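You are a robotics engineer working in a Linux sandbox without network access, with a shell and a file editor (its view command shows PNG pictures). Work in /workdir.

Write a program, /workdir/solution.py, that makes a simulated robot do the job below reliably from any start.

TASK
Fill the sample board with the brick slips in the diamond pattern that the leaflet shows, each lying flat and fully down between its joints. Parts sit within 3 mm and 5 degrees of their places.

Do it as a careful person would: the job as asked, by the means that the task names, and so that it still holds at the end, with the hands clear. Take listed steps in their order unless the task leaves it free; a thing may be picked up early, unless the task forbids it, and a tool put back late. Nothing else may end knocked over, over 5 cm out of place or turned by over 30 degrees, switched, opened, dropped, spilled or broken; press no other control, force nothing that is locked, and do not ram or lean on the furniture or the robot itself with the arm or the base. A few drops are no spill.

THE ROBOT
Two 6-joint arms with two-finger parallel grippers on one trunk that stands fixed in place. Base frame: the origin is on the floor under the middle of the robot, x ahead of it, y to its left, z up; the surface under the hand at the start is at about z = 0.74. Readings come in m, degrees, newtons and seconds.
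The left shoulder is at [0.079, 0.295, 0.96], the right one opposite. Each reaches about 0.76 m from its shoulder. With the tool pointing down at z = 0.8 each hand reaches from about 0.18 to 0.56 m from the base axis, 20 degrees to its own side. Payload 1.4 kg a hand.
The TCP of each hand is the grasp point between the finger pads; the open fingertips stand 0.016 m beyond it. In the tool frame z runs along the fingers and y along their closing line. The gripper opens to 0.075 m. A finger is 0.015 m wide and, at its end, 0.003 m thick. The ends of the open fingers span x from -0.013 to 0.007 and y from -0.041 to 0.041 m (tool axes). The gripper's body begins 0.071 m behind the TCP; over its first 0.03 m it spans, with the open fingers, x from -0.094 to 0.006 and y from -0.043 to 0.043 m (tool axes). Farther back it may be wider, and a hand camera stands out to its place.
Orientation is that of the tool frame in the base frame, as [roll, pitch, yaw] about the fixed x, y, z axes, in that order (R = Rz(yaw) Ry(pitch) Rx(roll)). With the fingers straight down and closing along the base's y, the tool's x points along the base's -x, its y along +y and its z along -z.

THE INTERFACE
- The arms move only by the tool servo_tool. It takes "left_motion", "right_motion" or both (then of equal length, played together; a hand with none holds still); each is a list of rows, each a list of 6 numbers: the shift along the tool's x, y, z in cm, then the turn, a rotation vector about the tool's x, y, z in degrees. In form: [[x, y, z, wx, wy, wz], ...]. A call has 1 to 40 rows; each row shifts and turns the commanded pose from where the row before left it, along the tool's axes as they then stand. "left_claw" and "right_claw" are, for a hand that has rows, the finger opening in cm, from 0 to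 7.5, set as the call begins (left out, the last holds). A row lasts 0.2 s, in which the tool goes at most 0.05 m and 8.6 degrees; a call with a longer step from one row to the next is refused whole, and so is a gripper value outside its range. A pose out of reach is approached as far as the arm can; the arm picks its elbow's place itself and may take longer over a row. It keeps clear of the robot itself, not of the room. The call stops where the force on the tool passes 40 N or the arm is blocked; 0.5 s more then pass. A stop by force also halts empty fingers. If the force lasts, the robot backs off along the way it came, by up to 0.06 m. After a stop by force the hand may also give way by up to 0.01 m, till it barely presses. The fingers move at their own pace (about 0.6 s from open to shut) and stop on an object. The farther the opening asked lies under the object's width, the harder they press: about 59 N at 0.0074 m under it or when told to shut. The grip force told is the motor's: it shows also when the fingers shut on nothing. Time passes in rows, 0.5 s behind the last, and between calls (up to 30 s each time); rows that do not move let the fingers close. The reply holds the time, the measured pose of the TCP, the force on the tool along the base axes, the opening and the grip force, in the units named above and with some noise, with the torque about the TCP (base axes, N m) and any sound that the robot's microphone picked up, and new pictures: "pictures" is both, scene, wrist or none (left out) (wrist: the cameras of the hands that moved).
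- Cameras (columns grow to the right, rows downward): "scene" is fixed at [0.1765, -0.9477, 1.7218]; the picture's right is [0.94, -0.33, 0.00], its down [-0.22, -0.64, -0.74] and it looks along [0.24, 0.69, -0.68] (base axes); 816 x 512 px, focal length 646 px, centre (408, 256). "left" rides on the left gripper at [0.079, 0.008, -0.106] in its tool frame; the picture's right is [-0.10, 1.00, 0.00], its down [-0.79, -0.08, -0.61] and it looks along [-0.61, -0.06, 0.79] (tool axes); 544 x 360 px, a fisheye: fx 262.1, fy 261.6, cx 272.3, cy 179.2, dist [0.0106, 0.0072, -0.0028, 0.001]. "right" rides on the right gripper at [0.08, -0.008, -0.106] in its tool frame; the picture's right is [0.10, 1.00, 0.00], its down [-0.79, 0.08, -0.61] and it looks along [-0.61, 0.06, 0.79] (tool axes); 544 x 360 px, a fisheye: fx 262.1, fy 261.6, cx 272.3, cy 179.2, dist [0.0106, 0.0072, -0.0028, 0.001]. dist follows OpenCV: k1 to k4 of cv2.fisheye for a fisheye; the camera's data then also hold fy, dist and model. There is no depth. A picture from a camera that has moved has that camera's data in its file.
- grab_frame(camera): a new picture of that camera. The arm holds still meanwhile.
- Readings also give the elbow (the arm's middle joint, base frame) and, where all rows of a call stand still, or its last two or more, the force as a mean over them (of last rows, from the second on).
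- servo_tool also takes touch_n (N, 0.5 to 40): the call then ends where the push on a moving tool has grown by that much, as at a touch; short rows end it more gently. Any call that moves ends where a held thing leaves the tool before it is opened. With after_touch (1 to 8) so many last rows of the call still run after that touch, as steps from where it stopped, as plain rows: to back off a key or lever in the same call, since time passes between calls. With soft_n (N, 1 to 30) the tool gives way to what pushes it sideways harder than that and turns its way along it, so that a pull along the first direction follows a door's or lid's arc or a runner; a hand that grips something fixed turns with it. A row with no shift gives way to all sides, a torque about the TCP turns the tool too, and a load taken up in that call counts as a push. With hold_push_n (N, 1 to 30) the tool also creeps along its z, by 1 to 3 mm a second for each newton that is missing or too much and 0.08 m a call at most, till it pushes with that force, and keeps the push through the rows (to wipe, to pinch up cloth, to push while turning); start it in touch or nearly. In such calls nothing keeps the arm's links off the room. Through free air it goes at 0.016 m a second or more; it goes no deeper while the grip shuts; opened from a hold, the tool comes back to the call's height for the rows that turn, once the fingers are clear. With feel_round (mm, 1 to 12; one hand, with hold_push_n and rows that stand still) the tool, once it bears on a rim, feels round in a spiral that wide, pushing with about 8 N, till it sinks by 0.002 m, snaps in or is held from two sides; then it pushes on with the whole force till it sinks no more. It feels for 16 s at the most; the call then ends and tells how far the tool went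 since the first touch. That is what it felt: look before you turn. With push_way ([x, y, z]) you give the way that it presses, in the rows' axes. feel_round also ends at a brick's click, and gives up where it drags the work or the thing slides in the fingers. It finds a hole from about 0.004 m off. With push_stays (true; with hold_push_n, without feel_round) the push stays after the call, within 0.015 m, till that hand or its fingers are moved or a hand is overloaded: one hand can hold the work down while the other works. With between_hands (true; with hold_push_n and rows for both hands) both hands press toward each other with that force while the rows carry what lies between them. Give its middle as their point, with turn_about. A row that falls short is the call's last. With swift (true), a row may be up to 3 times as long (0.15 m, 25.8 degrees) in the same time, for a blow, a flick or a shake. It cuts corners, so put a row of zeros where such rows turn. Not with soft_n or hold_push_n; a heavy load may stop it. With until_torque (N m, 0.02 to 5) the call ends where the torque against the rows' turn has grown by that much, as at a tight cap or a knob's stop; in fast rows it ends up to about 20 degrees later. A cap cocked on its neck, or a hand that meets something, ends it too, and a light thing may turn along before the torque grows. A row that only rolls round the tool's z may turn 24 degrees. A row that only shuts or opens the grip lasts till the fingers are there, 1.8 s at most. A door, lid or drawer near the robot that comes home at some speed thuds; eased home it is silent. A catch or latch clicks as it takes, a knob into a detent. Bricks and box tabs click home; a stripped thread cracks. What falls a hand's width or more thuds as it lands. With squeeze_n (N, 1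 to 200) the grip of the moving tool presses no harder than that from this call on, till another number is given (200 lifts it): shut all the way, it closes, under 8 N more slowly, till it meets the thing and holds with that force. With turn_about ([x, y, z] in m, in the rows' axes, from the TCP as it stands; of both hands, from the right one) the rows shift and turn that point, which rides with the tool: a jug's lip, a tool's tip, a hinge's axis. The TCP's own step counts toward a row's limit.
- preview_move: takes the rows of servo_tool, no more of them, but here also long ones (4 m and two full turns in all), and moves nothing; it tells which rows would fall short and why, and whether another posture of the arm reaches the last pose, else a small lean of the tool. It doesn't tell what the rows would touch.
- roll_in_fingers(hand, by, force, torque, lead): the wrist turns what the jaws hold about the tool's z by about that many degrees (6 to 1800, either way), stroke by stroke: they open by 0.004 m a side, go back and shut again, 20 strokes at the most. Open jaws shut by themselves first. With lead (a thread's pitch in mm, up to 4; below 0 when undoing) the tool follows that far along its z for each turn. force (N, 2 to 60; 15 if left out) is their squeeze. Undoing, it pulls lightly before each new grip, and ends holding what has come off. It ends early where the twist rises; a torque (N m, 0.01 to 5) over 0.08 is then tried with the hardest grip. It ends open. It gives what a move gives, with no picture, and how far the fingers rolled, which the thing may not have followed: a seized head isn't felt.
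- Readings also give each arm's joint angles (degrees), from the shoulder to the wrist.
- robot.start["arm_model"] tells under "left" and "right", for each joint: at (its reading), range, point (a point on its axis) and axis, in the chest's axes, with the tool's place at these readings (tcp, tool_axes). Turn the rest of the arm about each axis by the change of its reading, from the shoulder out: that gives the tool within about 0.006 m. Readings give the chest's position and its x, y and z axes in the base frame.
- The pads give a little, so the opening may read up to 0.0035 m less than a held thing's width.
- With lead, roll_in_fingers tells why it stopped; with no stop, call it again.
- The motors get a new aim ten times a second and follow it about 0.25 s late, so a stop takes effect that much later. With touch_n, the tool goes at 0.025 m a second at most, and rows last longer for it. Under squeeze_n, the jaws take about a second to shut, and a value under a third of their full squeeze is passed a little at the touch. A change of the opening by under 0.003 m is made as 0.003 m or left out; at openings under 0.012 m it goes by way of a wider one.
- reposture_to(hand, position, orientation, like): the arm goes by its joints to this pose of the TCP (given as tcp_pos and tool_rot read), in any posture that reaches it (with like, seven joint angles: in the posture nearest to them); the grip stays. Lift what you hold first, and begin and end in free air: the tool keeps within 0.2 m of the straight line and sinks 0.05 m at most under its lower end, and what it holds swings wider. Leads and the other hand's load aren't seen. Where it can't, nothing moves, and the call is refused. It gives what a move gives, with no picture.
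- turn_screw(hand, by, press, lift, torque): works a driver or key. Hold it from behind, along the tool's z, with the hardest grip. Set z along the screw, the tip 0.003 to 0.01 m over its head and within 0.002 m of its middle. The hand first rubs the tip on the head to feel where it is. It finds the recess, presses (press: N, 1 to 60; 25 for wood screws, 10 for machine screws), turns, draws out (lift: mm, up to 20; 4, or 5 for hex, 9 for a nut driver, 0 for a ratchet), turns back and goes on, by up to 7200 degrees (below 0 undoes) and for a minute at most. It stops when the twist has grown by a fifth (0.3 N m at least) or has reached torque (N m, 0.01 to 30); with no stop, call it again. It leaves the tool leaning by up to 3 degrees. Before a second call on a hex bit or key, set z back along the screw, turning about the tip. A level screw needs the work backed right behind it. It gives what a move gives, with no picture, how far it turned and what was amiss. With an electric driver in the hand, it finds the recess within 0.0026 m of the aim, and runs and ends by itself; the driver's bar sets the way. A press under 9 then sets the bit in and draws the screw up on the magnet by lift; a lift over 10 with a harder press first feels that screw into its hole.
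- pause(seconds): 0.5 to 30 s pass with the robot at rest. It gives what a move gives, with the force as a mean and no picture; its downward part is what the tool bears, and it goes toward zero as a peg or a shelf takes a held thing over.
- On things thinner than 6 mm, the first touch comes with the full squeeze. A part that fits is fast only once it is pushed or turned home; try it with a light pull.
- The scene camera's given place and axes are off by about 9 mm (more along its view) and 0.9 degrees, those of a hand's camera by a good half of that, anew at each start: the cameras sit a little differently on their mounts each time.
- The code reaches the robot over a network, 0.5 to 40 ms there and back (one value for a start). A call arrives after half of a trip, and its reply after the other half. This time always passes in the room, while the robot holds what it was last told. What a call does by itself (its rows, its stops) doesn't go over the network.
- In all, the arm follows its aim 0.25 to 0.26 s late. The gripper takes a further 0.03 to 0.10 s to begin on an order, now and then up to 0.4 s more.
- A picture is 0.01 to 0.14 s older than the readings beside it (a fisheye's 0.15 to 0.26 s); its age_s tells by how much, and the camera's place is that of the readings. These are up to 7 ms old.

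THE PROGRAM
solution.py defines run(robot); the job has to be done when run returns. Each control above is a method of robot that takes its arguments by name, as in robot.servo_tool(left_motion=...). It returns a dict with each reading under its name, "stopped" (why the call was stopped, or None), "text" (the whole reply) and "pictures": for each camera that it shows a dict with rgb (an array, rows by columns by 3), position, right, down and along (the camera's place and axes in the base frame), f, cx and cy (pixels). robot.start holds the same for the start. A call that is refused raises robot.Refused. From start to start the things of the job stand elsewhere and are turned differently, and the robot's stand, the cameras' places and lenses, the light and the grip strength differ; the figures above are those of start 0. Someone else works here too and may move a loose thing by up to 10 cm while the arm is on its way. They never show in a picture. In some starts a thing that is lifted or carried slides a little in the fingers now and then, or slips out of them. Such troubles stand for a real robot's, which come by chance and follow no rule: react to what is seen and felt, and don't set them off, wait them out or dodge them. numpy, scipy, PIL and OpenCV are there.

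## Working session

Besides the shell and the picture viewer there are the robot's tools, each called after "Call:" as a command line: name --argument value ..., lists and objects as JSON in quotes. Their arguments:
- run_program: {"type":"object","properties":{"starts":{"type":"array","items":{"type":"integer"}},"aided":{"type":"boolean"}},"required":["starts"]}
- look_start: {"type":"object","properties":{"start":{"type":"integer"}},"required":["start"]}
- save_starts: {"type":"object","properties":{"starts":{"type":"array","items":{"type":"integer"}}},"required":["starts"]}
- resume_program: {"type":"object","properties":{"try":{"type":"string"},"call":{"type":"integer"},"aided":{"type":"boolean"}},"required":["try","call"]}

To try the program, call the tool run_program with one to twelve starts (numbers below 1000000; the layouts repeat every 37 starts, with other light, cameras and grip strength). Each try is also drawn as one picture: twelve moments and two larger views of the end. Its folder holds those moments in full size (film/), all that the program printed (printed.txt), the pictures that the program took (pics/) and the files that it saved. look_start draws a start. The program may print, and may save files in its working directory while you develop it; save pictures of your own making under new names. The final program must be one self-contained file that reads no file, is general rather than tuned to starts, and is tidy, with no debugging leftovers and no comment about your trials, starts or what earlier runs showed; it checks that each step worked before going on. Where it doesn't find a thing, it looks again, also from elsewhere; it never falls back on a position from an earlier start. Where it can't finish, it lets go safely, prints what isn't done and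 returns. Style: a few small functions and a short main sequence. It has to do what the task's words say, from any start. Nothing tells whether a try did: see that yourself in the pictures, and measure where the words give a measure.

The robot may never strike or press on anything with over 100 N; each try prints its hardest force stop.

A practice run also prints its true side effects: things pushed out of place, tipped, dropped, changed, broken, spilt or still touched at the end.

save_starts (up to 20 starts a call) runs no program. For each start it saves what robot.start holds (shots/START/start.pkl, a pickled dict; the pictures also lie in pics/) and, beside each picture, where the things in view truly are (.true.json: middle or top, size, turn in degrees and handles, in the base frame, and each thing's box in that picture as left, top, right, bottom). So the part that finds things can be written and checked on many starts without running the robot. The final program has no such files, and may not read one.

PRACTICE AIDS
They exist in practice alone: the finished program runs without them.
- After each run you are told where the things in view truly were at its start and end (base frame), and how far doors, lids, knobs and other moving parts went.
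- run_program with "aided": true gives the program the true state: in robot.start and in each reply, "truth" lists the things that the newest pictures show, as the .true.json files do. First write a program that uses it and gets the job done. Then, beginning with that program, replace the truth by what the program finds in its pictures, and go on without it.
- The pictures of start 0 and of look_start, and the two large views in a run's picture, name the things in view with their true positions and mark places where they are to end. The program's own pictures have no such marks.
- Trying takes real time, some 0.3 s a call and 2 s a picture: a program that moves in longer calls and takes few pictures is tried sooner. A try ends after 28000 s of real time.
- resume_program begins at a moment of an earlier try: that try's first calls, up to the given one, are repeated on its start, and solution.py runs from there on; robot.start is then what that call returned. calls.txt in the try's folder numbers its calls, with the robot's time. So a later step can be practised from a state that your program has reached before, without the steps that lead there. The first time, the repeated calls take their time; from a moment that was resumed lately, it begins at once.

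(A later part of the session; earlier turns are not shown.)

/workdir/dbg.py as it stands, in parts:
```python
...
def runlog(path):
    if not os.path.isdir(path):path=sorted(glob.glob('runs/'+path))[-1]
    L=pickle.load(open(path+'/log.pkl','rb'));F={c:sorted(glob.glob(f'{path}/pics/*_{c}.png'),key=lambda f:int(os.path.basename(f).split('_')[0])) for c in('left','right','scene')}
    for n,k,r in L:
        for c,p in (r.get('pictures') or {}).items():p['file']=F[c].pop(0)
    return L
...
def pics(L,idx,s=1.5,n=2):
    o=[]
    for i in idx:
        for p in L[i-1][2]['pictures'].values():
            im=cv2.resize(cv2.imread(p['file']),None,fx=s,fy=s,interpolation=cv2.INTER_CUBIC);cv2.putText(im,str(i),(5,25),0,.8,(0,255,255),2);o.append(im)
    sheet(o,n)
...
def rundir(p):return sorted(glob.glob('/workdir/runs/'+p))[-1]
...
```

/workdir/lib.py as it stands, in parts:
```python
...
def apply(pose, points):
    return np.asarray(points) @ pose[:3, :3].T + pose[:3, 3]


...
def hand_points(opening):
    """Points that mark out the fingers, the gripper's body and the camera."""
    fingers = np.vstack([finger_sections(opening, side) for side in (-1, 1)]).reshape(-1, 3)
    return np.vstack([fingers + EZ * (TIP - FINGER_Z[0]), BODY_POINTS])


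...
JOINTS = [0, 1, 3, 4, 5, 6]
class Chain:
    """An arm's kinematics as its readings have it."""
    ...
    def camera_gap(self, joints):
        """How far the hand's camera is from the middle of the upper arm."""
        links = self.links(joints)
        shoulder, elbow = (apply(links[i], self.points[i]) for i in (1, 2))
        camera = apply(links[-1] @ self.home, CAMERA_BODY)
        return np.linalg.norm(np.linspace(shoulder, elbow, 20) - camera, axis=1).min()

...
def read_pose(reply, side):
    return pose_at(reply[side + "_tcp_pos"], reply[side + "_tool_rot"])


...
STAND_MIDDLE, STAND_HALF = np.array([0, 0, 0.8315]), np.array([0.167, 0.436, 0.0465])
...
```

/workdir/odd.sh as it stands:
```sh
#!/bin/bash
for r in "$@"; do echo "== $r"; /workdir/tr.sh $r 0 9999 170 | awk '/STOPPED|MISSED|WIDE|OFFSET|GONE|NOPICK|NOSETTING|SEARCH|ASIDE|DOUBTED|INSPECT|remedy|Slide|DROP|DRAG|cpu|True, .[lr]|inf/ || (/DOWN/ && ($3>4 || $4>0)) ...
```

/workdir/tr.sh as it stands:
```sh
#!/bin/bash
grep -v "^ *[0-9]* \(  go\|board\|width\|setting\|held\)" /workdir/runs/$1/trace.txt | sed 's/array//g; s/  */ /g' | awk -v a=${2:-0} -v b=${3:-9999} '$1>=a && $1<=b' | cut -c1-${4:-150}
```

```bash
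cd /workdir && ./odd.sh 038_start23 038_start21 038_start60 038_start61 | cut -c1-170
```

```text
== 038_start23
 39 STOPPED stopped in row 7 (left hand): the held thing left the tool; the commanded pose is now the measured one []
 40 GONE
260 SEARCH
297 CHOSE grey 3 3.906 ('Slide', False, 'right', ([-137.5, -276.3, -12.5, -0.1, 0.2, 94.3]))
297 ASIDE
300 CHOSE grey 3 3.927 ('Slide', False, 'right', ([-137.4, -275.8, -13.5, 0. , 0. , 94.5]))
304 DRAG [ 3.4 4.6 1.4 -1.3 0.8 -0.1] [61.9 5. -0.4] [ 65. 0. 0.] [-6.2, 0.9, 9.8]
329 CHOSE grey 3 7.287 ('Slide', False, 'left', ([232.2, 134.4, -11.7, 0. , -0.1, 87.9]))
329 ASIDE
332 CHOSE grey 3 7.287 ('Slide', False, 'left', ([231.9, 134.9, -12.8, -0.3, 0.2, 87.4]))
336 DRAG [ 7.7 2.1 0.5 -0.8 1.7 -0.3] [-31.5 63.8 -2.5] [-24.9 60.1 0. ] [3.1, -4.6, 7.5]
339 CHOSE grey 3 5.711 ('Slide', False, 'left', ([212.7, 179.8, -12.6, 0.3, -0.4, 87.7]))
342 STOPPED stopped in row 2 (left hand): the force on the tool passed its limit at 40 N (the readings are from after the stop); the commanded pose is now the measured on
347 CHOSE grey 3 5.850 ('Slide', False, 'left', ([212.7, 180.6, -12.8, -0.2, 0.4, 87.3]))
351 DRAG [ 5.9 4.9 2. -0.9 1.1 -0.5] [ 0.5 72.7 -2. ] [ 0. 65. 0.] [1.7, -4.4, 5.6]
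354 CHOSE grey 3 4.300 ('Slide', False, 'left', ([213.9, 223.5, -12.9, 0.2, -0.2, 89.1]))
360 DRAG [12.9 3. 1. -0.8 3.2 0. ] [-72.7 28.7 -1. ] [-60.1 24.9 0. ] [4.7, -2.6, 6.2]
434 CHOSE yellow 4 8.662 ('Slide', False, 'left', ([-145.3, 267. , -12. , -0.1, 0.2, 87.9]))
434 ASIDE
437 CHOSE yellow 4 8.662 ('Slide', False, 'left', ([-151.7, 266.8, -12.3, 0. , -0.1, 87.8]))
439 STOPPED None ["left hand out of reach, approached as far as the arm can: row 2 (row 2: the arm would meet the robot's body; short by 0.014 m and 0.0 degrees)"]
440 STOPPED None ["left hand out of reach, approached as far as the arm can: row 2 (row 2: the arm would meet the robot's body; short by 0.009 m and 0.0 degrees)"]
448 CHOSE yellow 4 9.133 ('Slide', False, 'left', ([-146.3, 266. , -11.9, -0. , -0. , 89.3]))
450 STOPPED None ["left hand out of reach, approached as far as the arm can: row 2 (row 2: the arm would meet the robot's body; short by 0.014 m and 0.0 degrees)"]
451 STOPPED None ["left hand out of reach, approached as far as the arm can: row 2 (row 2: the arm would meet the robot's body; short by 0.009 m and 0.0 degrees)"]
455 CHOSE yellow 4 9.690 ('Slide', False, 'left', ([-146.2, 266.5, -11.3, -0.1, 0.2, 88. ]))
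459 DRAG [-4.2 5.3 1.1 -1.1 -0.4 0.2] [51.4 47.5 -3.8] [ 46. 46. 0.] [-4.8, -3.6, 8.9]
483 DOWN 4.044 0 [ 1. 0. 0.]
486 CHOSE red 4 5.373 ('Slide', False, 'right', ([-124. , -425.2, -12.1, -0.2, 1. , 110.7]))
486 ASIDE
489 CHOSE red 4 5.373 ('Slide', False, 'right', ([-124.3, -423.5, -12. , 0.4, -0.3, 111.3]))
493 DRAG [-2.4 -0.2 1.3 -0.5 -1. 0. ] [59.7 -1. -1.9] [ 58. 0. 0.] [-6.1, -0.1, 9.4]
520 CHOSE red 4 8.593 ('Slide', False, 'right', ([ 247.3, -206.3, -11.1, -0.1, -0. , 68.8]))
520 ASIDE
522 CHOSE red 4 8.263 ('Slide', False, 'right', ([ 246.8, -207. , -11.6, -0.1, -0.3, 68.6]))
527 DRAG [ 5.4 -0.9 0.4 0.7 1.1 -0.1] [-47.7 -51.1 -1.3] [-46. -46. 0.] [3.9, 3.0, 7.2]
530 CHOSE red 4 7.159 ('Slide', False, 'right', ([ 212.6, -250.2, -11.3, -0.2, -0.1, 67.5]))
534 DRAG [ 4.3 -3.4 1.3 -0. 0.9 0.5] [-68. -4.1 -2.3] [-65. 0. 0.] [5.8, -1.1, 7.4]
562 INSPECT
574 cpu 254.068
== 038_start21
281 CHOSE grey 3 7.062 ('Slide', False, 'left', ([221.2, 247.6, -13.8, 0. , 0.2, 91.5]))
281 ASIDE
284 CHOSE grey 3 7.062 ('Slide', False, 'left', ([223.8, 254.6, -11.9, -0.7, -0. , 90.8]))
288 STOPPED stopped in row 40 (left hand): the arm was blocked (hand on something outside); the commanded pose is now the measured one []
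288 DRAG [ -3.2 -15.2 10.4 0.5 0.5 -0.2] [-46.3 0.5 0.2] [-65. 0. 0.] [0.4, -0.2, 0.3]
292 CHOSE grey 3 5.489 ('Slide', False, 'left', ([190. , 252.1, -11.8, -0.1, -0.5, 93.4]))
299 DRAG [ 1.5 -1.7 2.4 0.7 0.1 -0.3] [-65.3 1.6 -2.9] [-65. 0. 0.] [5.1, 0.0, 7.7]
302 CHOSE grey 3 4.395 ('Slide', False, 'left', ([146.3, 255. , -11.9, -0.4, -0.3, 91.2]))
311 DRAG [ 1.2 -9.1 0.9 1.7 -0.3 -0.2] [-73.3 2.6 -3.2] [-65. 0. 0.] [5.9, 0.4, 5.4]
363 CHOSE half 3 9.085 ('Slide', False, 'right', ([ 245.4, -359.4, -11.8, 0.2, 0.1, 121.9]))
363 ASIDE
366 CHOSE half 3 9.346 ('Slide', False, 'right', ([ 251.7, -355.2, -12.4, -0.2, -0.2, 122. ]))
373 STOPPED stopped in row 40 (right hand): the arm was blocked (hand on something outside); the commanded pose is now the measured one []
373 DRAG [-13.4 43.7 29.8 -0. 0.1 -0. ] [-9.9 3.5 0.7] [-60.1 24.9 0. ] [-3.6, 0.5, 0.9]
377 CHOSE half 3 9.341 ('Slide', False, 'right', ([ 246.9, -353.6, -11.5, -0.1, -0.1, 121.8]))
388 CHOSE half 3 9.379 ('Slide', False, 'right', ([ 247.3, -353.5, -11.3, -0.2, -0.2, 121.8]))
391 STOPPED stopped in row 5 (right hand): the force on the tool passed its limit at 40 N (the readings are from after the stop); the commanded pose is now the measured o
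396 STOPPED stopped in row 40 (right hand): the arm was blocked (hand on something outside); the commanded pose is now the measured one []
396 DRAG [-42.5 23.3 35.7 -0.6 -0. 0.3] [-4.2 2.5 2.5] [-60.1 24.9 0. ] [-5.3, 0.5, 0.6]
401 CHOSE half 3 10.094 ('Slide', False, 'right', ([ 248.4, -353.7, -11.5, -0.2, -0.2, 121.8]))
409 DRAG [ 2.4 10.2 0.9 -1.9 0.5 0.1] [-68.2 23.7 -6.6] [-60.1 24.9 0. ] [5.6, -1.9, 7.0]
470 STOPPED stopped in row 8 (right hand): the held thing left the tool; the commanded pose is now the measured one []
471 GONE
524 INSPECT
536 cpu 163.677
== 038_start60
123 DOWN 7.861 0 [ 0.1 0.1 0. ]
230 SEARCH
288 CHOSE grey 3 3.876 ('Slide', False, 'right', ([-137.4, -276.4, -12.3, -0. , 0.2, 94.4]))
288 ASIDE
291 CHOSE grey 3 3.837 ('Slide', False, 'right', ([-142.3, -275.1, -12. , -0. , 0.2, 94.5]))
295 DRAG [ 4.8 1.5 1.4 -0.4 1. -0. ] [60.5 2.6 -0.7] [ 65. 0. 0.] [-5.9, 0.2, 8.5]
321 CHOSE grey 3 7.287 ('Slide', False, 'left', ([231.4, 134.7, -13. , -0.2, -0.3, 87.7]))
321 ASIDE
324 CHOSE grey 3 7.287 ('Slide', False, 'left', ([231.4, 134.9, -12.7, -0.4, 0. , 87.7]))
331 DRAG [ 7.6 3.5 0.8 -0.3 1.4 -0.3] [-31. 65.1 -2.7] [-24.9 60.1 0. ] [2.9, -4.6, 6.4]
334 CHOSE grey 3 5.250 ('Slide', False, 'left', ([212.5, 185. , -12. , -0.1, 0. , 87.6]))
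339 DRAG [10.7 10.1 1.8 -1.6 1.8 -0.5] [ 1.7 79.6 -1.8] [ 0. 65. 0.] [3.3, -3.1, 5.5]
342 CHOSE grey 3 4.319 ('Slide', False, 'left', ([213.9, 223.8, -12.2, -0.1, 0.1, 90. ]))
352 CHOSE grey 3 4.550 ('Slide', False, 'left', ([213. , 224.9, -11.1, -0.2, -0.2, 90.3]))
356 DRAG [ 5.8 11.9 3.5 -2.7 1.1 0.6] [-72.3 29.9 -3.5] [-60.1 24.9 0. ] [4.2, -1.1, 6.0]
401 DOWN 5.212 0 [ 0. -0.2 0. ]
428 CHOSE yellow 4 8.662 ('Slide', False, 'left', ([-145.4, 267.2, -12.3, -0.3, 0.1, 87.7]))
428 ASIDE
431 SEARCH
468 CHOSE yellow 4 8.662 ('Slide', False, 'left', ([-146.4, 266. , -13.1, -0.1, 0.2, 87.8]))
468 ASIDE
471 CHOSE red 4 5.548 ('Slide', False, 'right', ([-121.3, -423.3, -12.5, 0.3, -0.1, 110.6]))
471 ASIDE
474 CHOSE red 4 5.548 ('Slide', False, 'right', ([-122.4, -423.1, -10.7, 0.3, -0.3, 110.8]))
478 DRAG [-1.9 -0.6 2.4 -0.1 -0.1 0.4] [58.8 -1.1 -2.8] [ 58. 0. 0.] [-5.8, 0.3, 9.3]
503 CHOSE red 4 8.471 ('Slide', False, 'right', ([ 247.4, -207.4, -11.3, 0.1, -0.2, 68.5]))
503 ASIDE
505 CHOSE red 4 8.320 ('Slide', False, 'right', ([ 246.9, -207.2, -11.5, -0.2, -0.2, 68.5]))
511 DRAG [11.5 5.2 -1.2 -0.2 2.2 0.4] [-56.1 -53.4 -1.9] [-46. -46. 0.] [3.3, 2.7, 7.1]
514 CHOSE red 4 6.473 ('Slide', False, 'right', ([ 204.4, -253.5, -11.2, -0.3, -0.2, 66.9]))
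518 DRAG [ 1.7 7.7 1.6 -1.3 -0.1 -0.1] [-71.5 -3.1 -3.5] [-65. 0. 0.] [4.9, -1.0, 7.0]
546 INSPECT
557 SEARCH
594 CHOSE yellow 4 8.662 ('Slide', False, 'left', ([-147. , 265.5, -12.6, -0.2, 0.2, 88.1]))
594 ASIDE
597 INSPECT
608 SEARCH
645 CHOSE yellow 4 8.662 ('Slide', False, 'left', ([-147.3, 265.3, -12.7, -0.1, 0.3, 88.1]))
645 ASIDE
647 INSPECT
659 cpu 397.308
== 038_start61
117 STOPPED stopped in row 19 (right hand): the held thing left the tool; the commanded pose is now the measured one []
117 NOSETTING False
164 DOWN 9.730 0 [-0.1 -0.4 0. ]
259 STOPPED stopped in row 6 (right hand): the held thing left the tool; the commanded pose is now the measured one []
260 GONE
289 CHOSE grey 3 3.287 ('Slide', False, 'right', ([-123.9, -259.4, -14.6, 0.1, -0.1, 74. ]))
289 ASIDE
291 CHOSE grey 3 3.287 ('Slide', False, 'right', ([-119.5, -259.2, -13.1, -0. , -0.2, 74.1]))
295 DRAG [-3.2 1.8 0.6 -0.1 -0.2 -0.1] [60.4 2.5 -1.4] [ 58. 0. 0.] [-4.8, 0.3, 8.9]
319 CHOSE grey 3 4.587 ('Slide', False, 'left', ([236.7, 263.8, -14.1, 0.4, 0.2, 66.4]))
319 ASIDE
322 CHOSE grey 3 4.887 ('Slide', False, 'left', ([241.9, 260.5, -13.2, -0.3, -0.3, 65.8]))
326 DRAG [ 4.1 0.8 0.1 -0.9 1.1 -0.4] [-28.8 61.2 -1.2] [-24.9 60.1 0. ] [2.8, -3.6, 6.5]
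403 CHOSE yellow 4 6.160 ('Slide', False, 'left', ([-112.3, 266. , -11.8, 0. , -0. , 82.8]))
407 DRAG [-3.3 0.5 1.6 -0.5 -1.4 -0.2] [60.8 -0.1 -2.4] [ 58. 0. 0.] [-5.5, -0.1, 9.1]
431 CHOSE red 4 5.787 ('Slide', False, 'right', ([-122.5, -424.3, -13.6, -0.1, 0.5, 103.3]))
431 ASIDE
445 WIDE 0.549 113 [-0.7 0.1 -0.6 0.2 0.8 -0.4]
452 DOWN 4.598 0 [ 1. 0. 0.]
459 STOPPED None ["left hand out of reach, approached as far as the arm can: row 2 (row 2: the arm would meet the robot's body; short by 0.004 m and 0.0 degrees)"]
460 STOPPED None ["left hand out of reach, approached as far as the arm can: row 1 (row 1: the arm would meet the robot's body; short by 0.004 m and 1.0 degrees)"]
460 NOPICK
465 CHOSE red 4 5.706 ('Carry', True, 'left', ([-135.8, 426.4, -11.9, 0.1, 0.2, 73.8]))
467 CHOSE red 4 5.637 ('Carry', True, 'left', ([-137.8, 425.3, -12.1, 0. , -0. , 73.4]))
504 WIDE 0.573 117 [-2. -0.2 -0.8 0.1 0. -0.3]
516 INSPECT
530 cpu 135.641
```

```bash
cd /workdir && cat > an46.py <<'E'
from dbg import *
import sys
np.set_printoptions(precision=0,suppress=True,linewidth=220)
run,side,a,b=sys.argv[1],sys.argv[2],int(sys.argv[3]),int(sys.argv[4])
L=runlog(rundir(run));K=Chain(L[0][2],side)
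for i in range(a,b+1):
    n,k,r=L[i-1]
    if 'refused' in r:print(i,n,r);continue
    if n=='grab_frame':print(i,'pic',k);continue
    T=read_pose(r,side);j=np.radians(r[side+'_joint angles'])[JOINTS];p=apply(T,hand_points(r[side+'_grip_width']));g=(np.abs(p-STAND_MIDDLE)-STAND_HALF).max(1)
    rows=np.array(k.get(side+'_motion',[[0]*6]))
    print(i,n[:5],len(rows),'tcp',T[:3,3]*1e3,'z',T[:3,2]*100,'x',T[:3,0]*100,'j',np.degrees(j),'F',np.array(r[side+'_ft_force']),'gap %.0f'%(g.min()*1e3),'cam %.0f'%(K.camera_gap(j)*1e3),'op %.0f'%(r[side+'_grip_width']*1e3),(r['stopped'] or '')[:40],'OOR' if 'out of reach' in r['text'] else '')
E
python an46.py 038_start60 left 428 432; echo; python an46.py 038_start23 left 434 460; echo; python an46.py 038_start23 left 339 352;echo;  python an46.py 038_start61 left 456 472
python - <<'E'
import sys;sys.path.insert(0,'/workdir')
from dbg import *
L=runlog(rundir('038_start60'));pics(L,[i for i in (430,431,469,470,471) if L[i-1][0]=='grab_frame'][:2]+[i for i in range(432,445) if L[i-1][0]=='grab_frame'][:4],1.2,2)
E
```

```text
428 pic {'camera': 'right'}
429 servo 1 tcp [250. 566. 971.] z [   3.    7. -100.] x [-87.  48.   1.] j [-46.  10.  96.  70.  92. -75.] F [1. 0. 1.] gap 91 cam 278 op 57  
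430 servo 28 tcp [199. 332. 864.] z [   4.    4. -100.] x [   1. -100.   -3.] j [-28. -24. 150.  51.  91.  63.] F [ 1. -0. -0.] gap 20 cam 137 op 0  
431 pic {'camera': 'left'}
432 servo 31 tcp [210. 120. 887.] z [   4.   -6. -100.] x [ -1. 100.  -6.] j [ 56.  -0. 126.  50.  90. -33.] F [-0.  2. -0.] gap 32 cam 150 op 0  

434 pic {'camera': 'right'}
435 servo 1 tcp [246. 562. 970.] z [   3.    8. -100.] x [-88.  48.   1.] j [-46.   8.  98.  69.  92. -75.] F [ 1.  1. -0.] gap 88 cam 276 op 57  
436 servo 26 tcp [202. 348. 854.] z [   3.    4. -100.] x [   1. -100.   -4.] j [-32. -20. 150.  47.  91.  58.] F [ 2. -0.  1.] gap 17 cam 134 op 0  
437 pic {'camera': 'left'}
438 servo 19 tcp [178. 315. 818.] z [-53.  -6. -84.] x [-83. -15.  53.] j [ -7.  25. 132.  56.  90.   2.] F [ 1. -1. -1.] gap -4 cam 78 op 0  
439 servo 4 tcp [178. 315. 818.] z [-53.  -6. -84.] x [-83. -15.  53.] j [ -7.  25. 132.  56.  90.   2.] F [ 0.  1. -1.] gap -4 cam 78 op 0  OOR
440 servo 6 tcp [178. 315. 818.] z [-53.  -6. -84.] x [-83. -15.  53.] j [ -7.  25. 132.  56.  90.   2.] F [ 1.  0. -1.] gap -4 cam 78 op 0  OOR
441 servo 8 tcp [189. 317. 868.] z [-52.  -6. -85.] x [-84. -14.  53.] j [ -7.  18. 126.  68.  91.   2.] F [-0. -0. -1.] gap 7 cam 76 op 0  
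442 repos 1 tcp [189. 317. 868.] z [-52.  -6. -85.] x [-84. -14.  53.] j [ -7.  18. 126.  68.  90.   2.] F [-0.  1.  0.] gap 7 cam 76 op 0  
443 servo 22 tcp [190. 297. 890.] z [   7.   -1. -100.] x [ -2. 100.  -1.] j [ 21. -33. 149.  61.  91. -68.] F [1. 0. 1.] gap 17 cam 144 op 0  
444 pic {'camera': 'left'}
445 servo 5 tcp [180. 306. 915.] z [   6.   -0. -100.] x [ -1. 100.  -1.] j [ 19. -37. 144.  69.  91. -71.] F [ 0. -1. -0.] gap 21 cam 152 op 0  
446 pic {'camera': 'left'}
447 servo 5 tcp [175. 300. 898.] z [   6.   -1. -100.] x [ -2. 100.  -1.] j [ 22. -38. 148.  66.  91. -67.] F [ 1. -1.  1.] gap 6 cam 139 op 0  
448 pic {'camera': 'left'}
449 servo 14 tcp [177. 305. 820.] z [-46.  28. -84.] x [-75.  38.  54.] j [ 14.  23. 134.  54.  99. -10.] F [1. 0. 0.] gap -4 cam 79 op 0  
450 servo 4 tcp [176. 304. 820.] z [-46.  28. -84.] x [-75.  38.  54.] j [ 14.  23. 134.  54.  99. -10.] F [ 0.  0. -0.] gap -4 cam 78 op 0  OOR
451 servo 6 tcp [176. 304. 820.] z [-46.  28. -84.] x [-75.  38.  54.] j [ 14.  23. 134.  54.  99. -10.] F [ 1.  0. -0.] gap -4 cam 78 op 0  OOR
452 servo 8 tcp [188. 306. 868.] z [-45.  28. -85.] x [-76.  37.  53.] j [ 13.  16. 129.  66. 100. -11.] F [-1.  0. -1.] gap 8 cam 79 op 0  
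453 repos 1 tcp [188. 305. 868.] z [-45.  28. -85.] x [-76.  37.  53.] j [ 14.  16. 129.  66.  99. -11.] F [0. 0. 0.] gap 7 cam 79 op 0  
454 servo 14 tcp [188. 288. 888.] z [   6.   -1. -100.] x [ -2. 100.  -1.] j [ 25. -32. 148.  60.  91. -64.] F [ 1. -0.  1.] gap 16 cam 138 op 0  
455 pic {'camera': 'left'}
456 servo 12 tcp [187. 309. 822.] z [-37.  -4. -93.] x [-74.  61.  27.] j [  3.  12. 138.  51.  87. -35.] F [-0.  1.  0.] gap 8 cam 108 op 0  
457 servo 4 tcp [188. 309. 794.] z [-37.  -4. -93.] x [-75.  61.  27.] j [  3.  18. 140.  43.  87. -34.] F [ 0. -1.  1.] gap 3 cam 114 op 0  
458 servo 3 tcp [186. 309. 785.] z [-37.  -4. -93.] x [-75.  61.  27.] j [  3.  20. 141.  41.  87. -35.] F [-0.  0.  1.] gap 1 cam 117 op 0  
459 servo 29 tcp [238. 358. 769.] z [-36.  -2. -93.] x [-75.  61.  28.] j [ -7.  30. 128.  42.  92. -44.] F [-5. -4.  9.] gap 14 cam 183 op 0  
460 servo 12 tcp [240. 362. 815.] z [-37.  -2. -93.] x [-75.  60.  28.] j [ -8.  23. 125.  53.  92. -45.] F [-0.  1. -2.] gap 49 cam 173 op 0  

339 pic {'camera': 'left'}
340 servo 40 tcp [570. 213. 838.] z [ 17.  -2. -99.] x [-94.  30. -17.] j [11. 71. 24. 75. 91. -7.] F [-8.  1. -1.] gap 273 cam 180 op 0  
341 servo 14 tcp [551. 215. 789.] z [   6.    0. -100.] x [-99.  15.  -6.] j [10. 75. 28. 73. 91.  2.] F [-30.   6.  -5.] gap 267 cam 183 op 0  
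342 servo 14 tcp [550. 215. 779.] z [   5.    0. -100.] x [-99.  14.  -5.] j [10. 77. 27. 74. 91.  2.] F [-2. -1. -0.] gap 267 cam 182 op 0 stopped in row 2 (left hand): the force  
343 servo 17 tcp [560. 213. 852.] z [ 15.  -2. -99.] x [-98.  14. -15.] j [10. 69. 26. 77. 91.  2.] F [ 6. -1.  0.] gap 266 cam 172 op 0  
344 repos 1 tcp [572. 210. 862.] z [ 20.  -3. -98.] x [-97.  14. -21.] j [10. 69. 24. 76. 91.  2.] F [ 3. -0.  1.] gap 271 cam 176 op 0  
345 servo 40 tcp [542. 207. 866.] z [ 20.   0. -98.] x [-68.  72. -14.] j [ 15.  52.  55.  62.  93. -32.] F [ 3. -0.  1.] gap 262 cam 238 op 0  
346 servo 15 tcp [500. 203. 873.] z [ 27.   0. -96.] x [ -2. 100.  -0.] j [ 20.  33.  89.  44.  95. -70.] F [ 3. -1. -0.] gap 243 cam 322 op 0  
347 pic {'camera': 'left'}
348 servo 27 tcp [539. 216. 828.] z [   6.    1. -100.] x [-60.  80.  -3.] j [ 14.  62.  45.  69.  91. -40.] F [-4.  1. -0.] gap 284 cam 230 op 0  
349 servo 9 tcp [539. 215. 801.] z [   7.    0. -100.] x [-60.  80.  -4.] j [ 14.  63.  50.  64.  91. -40.] F [0. 0. 0.] gap 283 cam 245 op 0  
350 servo 7 tcp [539. 214. 792.] z [   7.   -0. -100.] x [-60.  80.  -4.] j [ 14.  63.  50.  62.  91. -39.] F [-1. -1. -0.] gap 283 cam 248 op 0  
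351 servo 30 tcp [540. 290. 777.] z [   6.    4. -100.] x [-61.  79.  -1.] j [  6.  61.  59.  57.  92. -47.] F [ 2. -4.  6.] gap 283 cam 272 op 0  
352 servo 15 tcp [537. 290. 823.] z [   6.    3. -100.] x [-61.  79.  -1.] j [  6.  58.  54.  65.  92. -47.] F [ 1. -1. -0.] gap 282 cam 252 op 0  

456 servo 1 tcp [236. 551. 967.] z [  -1.    3. -100.] x [-90.  44.   2.] j [-46.   9.  98.  72.  92. -72.] F [1. 0. 0.] gap 81 cam 264 op 57  
457 servo 22 tcp [199. 435. 814.] z [-22. -17. -96.] x [-21. -95.  21.] j [-48.  20. 127.  49.  93.  29.] F [ 2.  1. -0.] gap -2 cam 141 op 66  
458 pic {'camera': 'left'}
459 servo 4 tcp [201. 435. 809.] z [-21. -16. -97.] x [-21. -96.  20.] j [-48.  20. 127.  47.  93.  29.] F [-0.  1.  1.] gap -2 cam 143 op 66  OOR
460 servo 5 tcp [201. 434. 809.] z [-21. -16. -97.] x [-22. -96.  20.] j [-48.  20. 127.  47.  93.  29.] F [ 0. -0.  1.] gap -2 cam 143 op 66  OOR
461 servo 3 tcp [201. 434. 809.] z [-21. -16. -97.] x [-22. -96.  20.] j [-48.  20. 127.  47.  93.  29.] F [-0.  0.  1.] gap -1 cam 143 op 57  
462 servo 8 tcp [209. 430. 861.] z [-20. -15. -97.] x [-22. -96.  19.] j [-46.  13. 122.  59.  92.  31.] F [ 0.  0. -1.] gap 8 cam 139 op 57  
463 repos 1 tcp [208. 431. 860.] z [-20. -15. -97.] x [-22. -96.  19.] j [-46.  13. 123.  59.  92.  30.] F [0. 1. 1.] gap 7 cam 139 op 57  
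464 servo 8 tcp [225. 447. 879.] z [  -1.    0. -100.] x [   5. -100.   -0.] j [-49.   0. 128.  52.  90.  44.] F [ 1.  1. -1.] gap 42 cam 164 op 0  
465 pic {'camera': 'left'}
466 servo 11 tcp [191. 436. 816.] z [-13. -39. -91.] x [-19. -89.  41.] j [-56.  27. 122.  55.  84.  20.] F [ 1.  1. -1.] gap -5 cam 134 op 66  
467 pic {'camera': 'left'}
468 servo 4 tcp [192. 438. 798.] z [-12. -37. -92.] x [-20. -90.  39.] j [-56.  29. 123.  50.  84.  20.] F [-0. -1.  1.] gap -2 cam 139 op 66  
469 servo 3 tcp [190. 433. 789.] z [-13. -38. -91.] x [-20. -89.  40.] j [-56.  31. 124.  49.  84.  20.] F [-1.  0.  2.] gap -1 cam 140 op 66  
470 servo 3 tcp [193. 436. 785.] z [-13. -38. -92.] x [-21. -89.  40.] j [-56.  32. 123.  48.  84.  20.] F [-1. -2.  1.] gap 2 cam 144 op 66  
471 servo 3 tcp [191. 436. 783.] z [-13. -38. -92.] x [-21. -89.  40.] j [-56.  32. 123.  48.  84.  19.] F [0. 0. 1.] gap 1 cam 143 op 66  
472 servo 4 tcp [190. 435. 765.] z [-13. -38. -91.] x [-20. -89.  40.] j [-56.  36. 124.  44.  84.  19.] F [ 0. -0.  1.] gap 3 cam 150 op 66  
```

View /workdir/v/a.png

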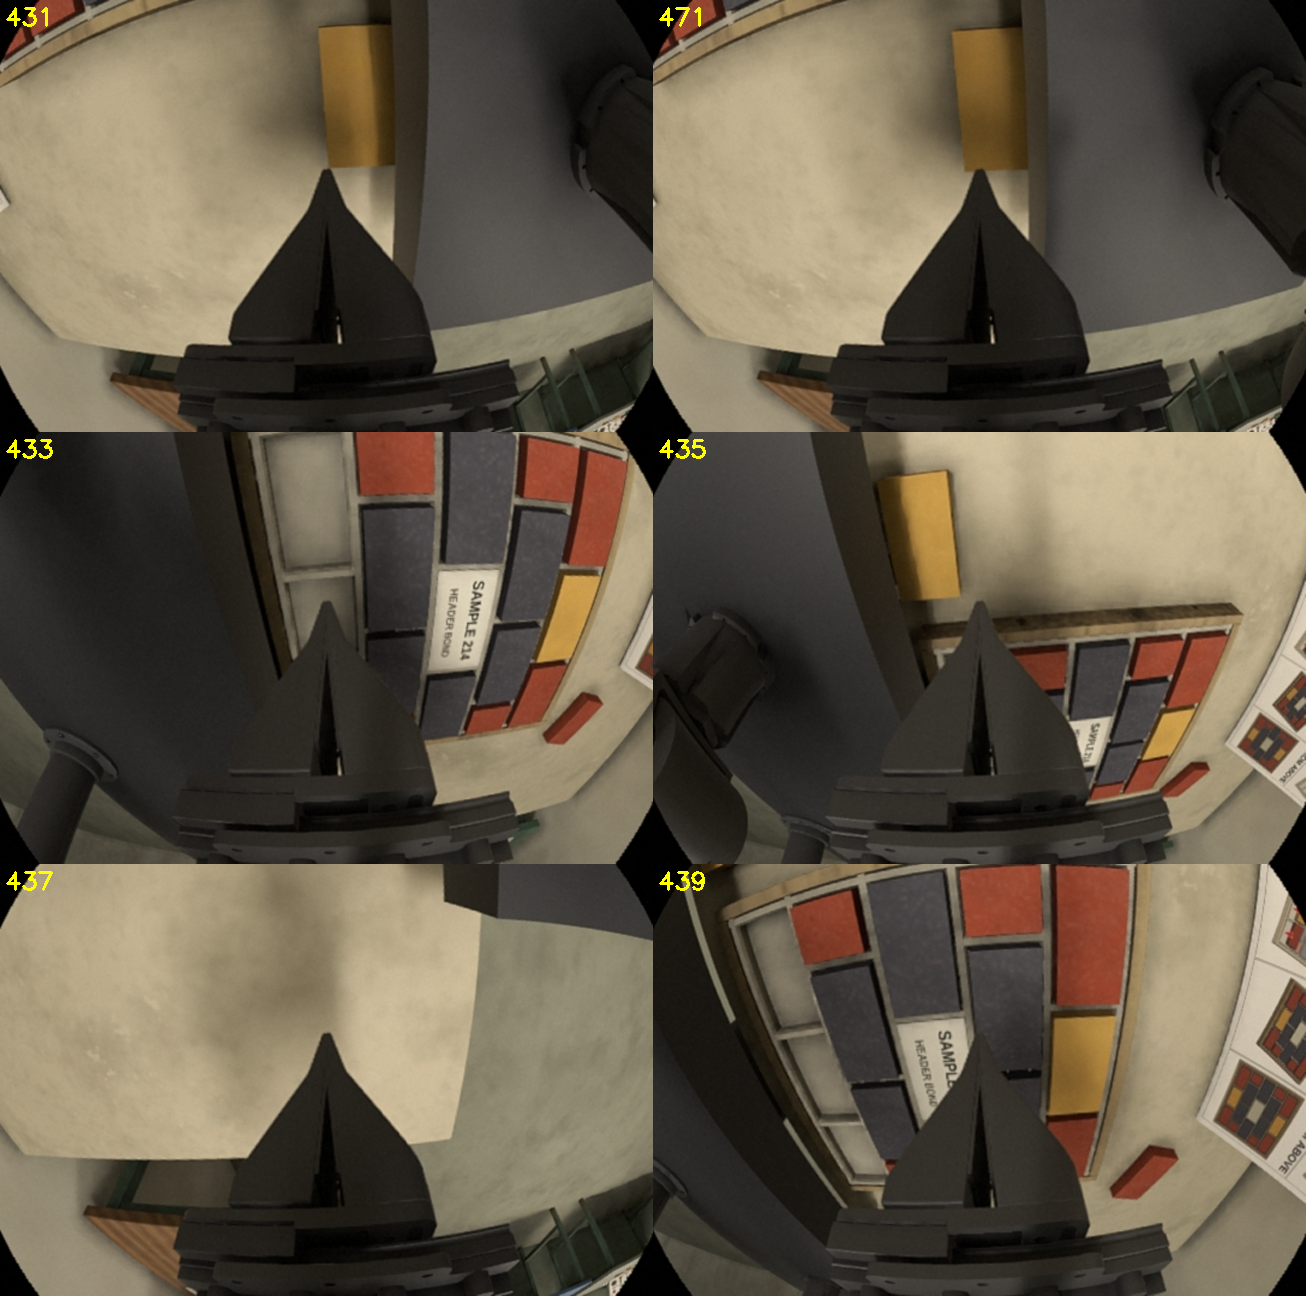

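```bash
cd /workdir && python an46.py 038_start21 left 284 300; echo; python an46.py 038_start21 right 366 411; grep -n "^ *\(38[89]\|39[0-6]\) " runs/038_start21/trace.txt | cut -c1-160
python - <<'E'
import sys;sys.path.insert(0,'/workdir')
from dbg import *
L=runlog(rundir('038_start21'));pics(L,[366,377,388,401],1.0,2);a=cv2.imread('v/a.png')
L=runlog(rundir('038_start23'));pics(L,[339,347],1.0,2);cv2.imwrite('v/a.png',np.vstack([a,cv2.imread('v/a.png')]))
E
```

```text
284 pic {'camera': 'left'}
285 servo 36 tcp [702. 208. 812.] z [ 52. -10. -85.] x [-18. -98.   1.] j [ 3. 74. 34. 40. 86. 84.] F [-0.  0.  1.] gap 426 cam 352 op 0  
286 servo 12 tcp [702. 205. 794.] z [ 53. -10. -84.] x [-18. -98.   1.] j [ 4. 74. 38. 36. 86. 84.] F [-1. -0.  1.] gap 425 cam 359 op 0  
287 servo 8 tcp [701. 206. 784.] z [ 53. -11. -84.] x [-18. -98.   1.] j [ 3. 74. 40. 33. 86. 85.] F [ 0. -0.  0.] gap 424 cam 361 op 0  
288 servo 40 tcp [654. 205. 769.] z [ 53. -11. -84.] x [-18. -98.   2.] j [ 4. 61. 70. 16. 85. 85.] F [ 0. -0.  0.] gap 377 cam 377 op 0 stopped in row 40 (left hand): the arm w 
289 servo 8 tcp [635. 208. 809.] z [ 50. -11. -86.] x [-18. -98.   2.] j [ 4. 54. 74. 22. 85. 85.] F [ 1. -0. -1.] gap 360 cam 372 op 0  
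290 repos 1 tcp [635. 208. 808.] z [ 50. -11. -86.] x [-18. -98.   2.] j [ 4. 54. 74. 22. 85. 85.] F [-2.  0.  1.] gap 360 cam 372 op 0  
291 servo 33 tcp [569. 198. 858.] z [ 46.  -0. -89.] x [  2. 100.   1.] j [ 19.  40.  86.  29.  98. -75.] F [ 2. -0. -1.] gap 295 cam 348 op 0  
292 pic {'camera': 'left'}
293 servo 40 tcp [664. 201. 824.] z [ 38.  -5. -92.] x [17. 99.  2.] j [ 14.  71.  33.  54.  93. -86.] F [-3.  1. -1.] gap 383 cam 338 op 0  
294 servo 15 tcp [669. 204. 815.] z [ 37.  -5. -93.] x [19. 98.  2.] j [ 14.  75.  26.  57.  92. -88.] F [ 0.  0. -0.] gap 387 cam 337 op 0  
295 servo 18 tcp [675. 203. 809.] z [ 41.  -7. -91.] x [18. 98.  1.] j [ 14.  72.  34.  49.  92. -87.] F [-3.  2.  0.] gap 391 cam 348 op 0  
296 servo 10 tcp [667. 204. 771.] z [ 36.  -6. -93.] x [19. 98.  1.] j [ 13.  76.  34.  49.  91. -88.] F [-2.  0.  1.] gap 386 cam 350 op 0  
297 servo 9 tcp [669. 203. 781.] z [ 37.  -6. -93.] x [19. 98.  1.] j [ 14.  76.  33.  49.  91. -88.] F [ 1. -0. -1.] gap 387 cam 349 op 0  
298 servo 40 tcp [644. 204. 768.] z [ 37.  -6. -93.] x [18. 98.  0.] j [ 14.  66.  55.  36.  92. -87.] F [ 6. -1.  6.] gap 362 cam 364 op 0  
299 servo 10 tcp [604. 205. 768.] z [ 37.  -6. -93.] x [18. 98.  1.] j [ 15.  57.  74.  28.  92. -86.] F [5. 0. 8.] gap 323 cam 371 op 0  
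300 servo 17 tcp [597. 208. 812.] z [ 37.  -5. -93.] x [18. 98.  2.] j [ 15.  50.  75.  33.  93. -86.] F [ 0.  1. -1.] gap 316 cam 365 op 0  

366 pic {'camera': 'right'}
367 servo 40 tcp [ 708. -397.  823.] z [ 60.  -6. -80.] x [-15.  97. -19.] j [-13.  74.  33.  37.  86.  66.] F [-3.  1.  0.] gap 427 cam 334 op 0  
368 servo 13 tcp [ 719. -404.  826.] z [ 60.  -7. -80.] x [  8. 100.  -3.] j [-14.  76.  30.  38.  86.  82.] F [ 3. -1. -0.] gap 431 cam 352 op 0  
369 servo 10 tcp [ 721. -410.  804.] z [ 60.  -8. -79.] x [ 10. 100.  -3.] j [-14.  78.  31.  34.  86.  82.] F [ 2. -1. -0.] gap 432 cam 357 op 0  
370 servo 9 tcp [ 720. -408.  790.] z [ 60.  -8. -80.] x [  9. 100.  -3.] j [-14.  78.  32.  32.  86.  82.] F [ 5. -1. -1.] gap 431 cam 359 op 0  
371 servo 9 tcp [ 727. -410.  814.] z [ 63.  -8. -77.] x [  9. 100.  -3.] j [-14.  77.  31.  33.  86.  82.] F [ 4. -1. -1.] gap 437 cam 358 op 0  
372 servo 11 tcp [ 721. -409.  794.] z [ 61.  -8. -79.] x [ 10. 100.  -3.] j [-14.  78.  34.  31.  86.  82.] F [-4.  1.  1.] gap 432 cam 361 op 0  
373 servo 40 tcp [ 712. -405.  785.] z [ 61.  -8. -79.] x [  9. 100.  -3.] j [-14.  73.  44.  25.  86.  82.] F [-4.  0.  1.] gap 423 cam 367 op 0 stopped in row 40 (right hand): the arm  
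374 servo 17 tcp [ 702. -405.  833.] z [ 59.  -8. -80.] x [  9. 100.  -3.] j [-14.  67.  44.  32.  86.  82.] F [ 2. -1. -2.] gap 415 cam 359 op 0  
375 repos 1 tcp [ 703. -405.  832.] z [ 59.  -8. -80.] x [  9. 100.  -3.] j [-14.  67.  44.  32.  86.  82.] F [ 6. -1. -0.] gap 415 cam 359 op 0  
376 servo 36 tcp [ 636. -394.  874.] z [ 54.  -0. -84.] x [   5. -100.    3.] j [ -6.  44.  76.  27.  87. -98.] F [ 3. -0. -0.] gap 354 cam 393 op 0  
377 pic {'camera': 'right'}
378 servo 40 tcp [ 718. -406.  838.] z [ 66.  -8. -75.] x [-54. -74. -40.] j [ -6.  75.  28.  36.  91. -52.] F [ 4. -0.  1.] gap 394 cam 325 op 0  
379 servo 15 tcp [ 722. -406.  832.] z [ 67.  -9. -74.] x [-59. -67. -45.] j [ -6.  77.  25.  36.  91. -47.] F [-4.  1. -0.] gap 392 cam 320 op 0  
380 servo 19 tcp [ 721. -408.  812.] z [ 67.  -9. -73.] x [-59. -67. -45.] j [ -6.  76.  31.  30.  91. -47.] F [ 5. -0.  0.] gap 391 cam 331 op 0  
381 servo 10 tcp [ 718. -409.  788.] z [ 66. -10. -74.] x [-60. -67. -44.] j [ -6.  78.  32.  28.  91. -47.] F [ 3. -0.  2.] gap 389 cam 336 op 0  
382 servo 10 tcp [ 722. -407.  809.] z [ 68. -10. -73.] x [-59. -67. -46.] j [ -6.  76.  32.  29.  91. -47.] F [ 3. -0. -2.] gap 392 cam 333 op 0  
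383 servo 10 tcp [ 720. -409.  793.] z [ 67. -10. -74.] x [-59. -67. -45.] j [ -6.  78.  32.  28.  91. -47.] F [-4.  1.  0.] gap 390 cam 336 op 0  
384 servo 9 tcp [ 726. -410.  810.] z [ 69.  -9. -72.] x [-58. -67. -46.] j [ -6.  77.  30.  29.  91. -47.] F [ 5. -1. -0.] gap 395 cam 334 op 0  
385 servo 27 tcp [ 724. -404.  871.] z [ 70. -10. -71.] x [-57. -67. -47.] j [ -6.  72.  27.  36.  92. -46.] F [-1.  0.  1.] gap 392 cam 318 op 0  
386 servo 40 tcp [ 646. -390.  858.] z [ 52.   1. -86.] x [   6. -100.    3.] j [ -5.  49.  71.  29.  87. -98.] F [ 3. -0. -1.] gap 365 cam 391 op 0  
387 servo 1 tcp [ 646. -390.  858.] z [ 52.   1. -85.] x [   6. -100.    3.] j [ -5.  49.  71.  29.  87. -98.] F [ 3.  0. -0.] gap 365 cam 391 op 0  
388 pic {'camera': 'right'}
389 servo 40 tcp [ 705. -404.  827.] z [ 65.  -7. -75.] x [-62.  53. -58.] j [-12.  75.  28.  37.  87.  24.] F [-0.  1.  0.] gap 376 cam 298 op 0  
390 servo 15 tcp [ 707. -404.  812.] z [ 63.  -8. -77.] x [-48.  74. -47.] j [-12.  78.  26.  37.  87.  38.] F [-14.   3.  -0.] gap 391 cam 306 op 0  
391 servo 15 tcp [ 685. -400.  776.] z [ 54.  -6. -84.] x [-53.  75. -39.] j [-12.  80.  25.  42.  87.  38.] F [ 2. -0. -1.] gap 376 cam 296 op 0 stopped in row 5 (right hand): the force 
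392 servo 19 tcp [ 731. -412.  831.] z [ 72. -10. -68.] x [-42.  73. -55.] j [-12.  76.  28.  29.  87.  38.] F [ 4. -1.  0.] gap 411 cam 325 op 0  
393 servo 12 tcp [ 714. -408.  786.] z [ 66.  -9. -75.] x [-46.  74. -49.] j [-13.  79.  30.  30.  87.  39.] F [-4.  1.  1.] gap 397 cam 324 op 0  
394 servo 10 tcp [ 722. -410.  807.] z [ 68. -10. -72.] x [-44.  73. -52.] j [-13.  78.  28.  30.  87.  38.] F [ 4. -1. -1.] gap 404 cam 322 op 0  
395 servo 10 tcp [ 714. -409.  793.] z [ 67.  -9. -74.] x [-46.  73. -50.] j [-13.  77.  34.  28.  87.  38.] F [ 3. -0. -0.] gap 396 cam 327 op 0  
396 servo 40 tcp [ 713. -406.  787.] z [ 68.  -9. -73.] x [-45.  74. -50.] j [-12.  75.  38.  24.  86.  39.] F [-5.  0.  1.] gap 395 cam 335 op 0 stopped in row 40 (right hand): the arm  
397 servo 17 tcp [ 705. -410.  825.] z [ 65.  -8. -76.] x [-47.  74. -48.] j [-13.  73.  33.  34.  86.  38.] F [-2.  1.  0.] gap 388 cam 314 op 0  
398 repos 1 tcp [ 704. -409.  822.] z [ 64.  -8. -76.] x [-47.  74. -48.] j [-13.  73.  33.  33.  86.  38.] F [-3.  0. -0.] gap 388 cam 314 op 0  
399 servo 40 tcp [ 638. -398.  878.] z [ 55.  -0. -84.] x [   5. -100.    3.] j [ -6.  45.  75.  27.  87. -99.] F [ 4. -0.  0.] gap 356 cam 394 op 0  
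400 servo 1 tcp [ 638. -398.  878.] z [ 55.  -0. -84.] x [   5. -100.    3.] j [ -6.  45.  75.  27.  87. -99.] F [ 2. -1.  0.] gap 356 cam 394 op 0  
401 pic {'camera': 'right'}
402 servo 40 tcp [ 724. -405.  834.] z [ 60.  -7. -79.] x [  -9. -100.    3.] j [ -5.  73.  34.  36.  91. -91.] F [-4.  0.  0.] gap 443 cam 370 op 0  
403 servo 11 tcp [ 724. -407.  804.] z [ 60.  -9. -79.] x [-10. -99.   3.] j [ -5.  75.  36.  31.  92. -90.] F [ 1. -0.  1.] gap 443 cam 373 op 0  
404 servo 10 tcp [ 725. -408.  806.] z [ 61.  -9. -78.] x [-10. -99.   3.] j [ -5.  74.  38.  29.  92. -91.] F [ 4. -1. -1.] gap 444 cam 375 op 0  
405 servo 9 tcp [ 727. -406.  801.] z [ 62.  -9. -78.] x [-10. -99.   3.] j [ -5.  75.  38.  28.  92. -90.] F [-0. -1.  1.] gap 445 cam 376 op 0  
406 servo 7 tcp [ 722. -406.  794.] z [ 60.  -8. -80.] x [-10. -99.   3.] j [ -5.  75.  38.  30.  92. -90.] F [0. 0. 1.] gap 441 cam 375 op 0  
407 servo 9 tcp [ 723. -405.  800.] z [ 60.  -8. -79.] x [ -10. -100.    3.] j [ -5.  75.  38.  30.  92. -90.] F [-0. -1. -0.] gap 442 cam 375 op 0  
408 servo 40 tcp [ 680. -392.  781.] z [ 58.  -8. -81.] x [-10. -99.   2.] j [ -4.  63.  64.  17.  92. -89.] F [ 6. -2.  8.] gap 400 cam 384 op 0  
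409 servo 7 tcp [ 656. -382.  780.] z [ 58.  -9. -81.] x [-10. -99.   3.] j [ -3.  58.  76.  10.  93. -88.] F [ 6. -2.  7.] gap 377 cam 386 op 0  
410 servo 18 tcp [ 648. -382.  832.] z [ 59.  -9. -80.] x [-11. -99.   3.] j [ -3.  50.  78.  15.  94. -88.] F [-0.  0. -1.] gap 368 cam 382 op 0  
411 servo 12 tcp [ 608. -369.  889.] z [ 32.   1. -95.] x [   7. -100.    1.] j [ -3.  49.  59.  54.  88. -97.] F [-0.  1. -0.] gap 340 cam 359 op 0  
413:388 board 0.000 2 [ 0. -0.  0.  0.  0.  0.]
414:388 scan 4 [('half', 247, -353, -11, 0, 0, 122)]
415:388 CHOSE half 3 9.379 ('Slide', False, 'right', array([ 247.3, -353.5,  -11.3,   -0.2,   -0.2,  121.8]))
416:391 STOPPED stopped in row 5 (right hand): the force on the tool passed its limit at 40 N (the readings are from after the stop); the commanded pose is now 
417:391   go [-32.8   8.8 -26.6   2.    9.6   0. ] [2.4, -0.5, -0.9]
418:392   go [14.3 -2.8 33.6 -1.  -4.3  0.1] [3.6, -1.3, 0.1]
419:393   go [ -3.3   0.5 -10.6   0.5   1.   -0.3] [-3.6, 1.1, 1.0]
420:394   go [ 4.8 -1.2 10.4 -0.4 -1.1 -0.1] [4.1, -0.7, -0.8]
421:395   go [-2.8 -0.1 -3.2 -0.2  0.1  0.2] [2.8, -0.2, -0.5]
422:396 STOPPED stopped in row 40 (right hand): the arm was blocked (hand on something outside); the commanded pose is now the measured one []
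423:396 DRAG [-42.5  23.3  35.7  -0.6  -0.    0.3] [-4.2  2.5  2.5] [-60.1  24.9   0. ] [-5.3, 0.5, 0.6]
```

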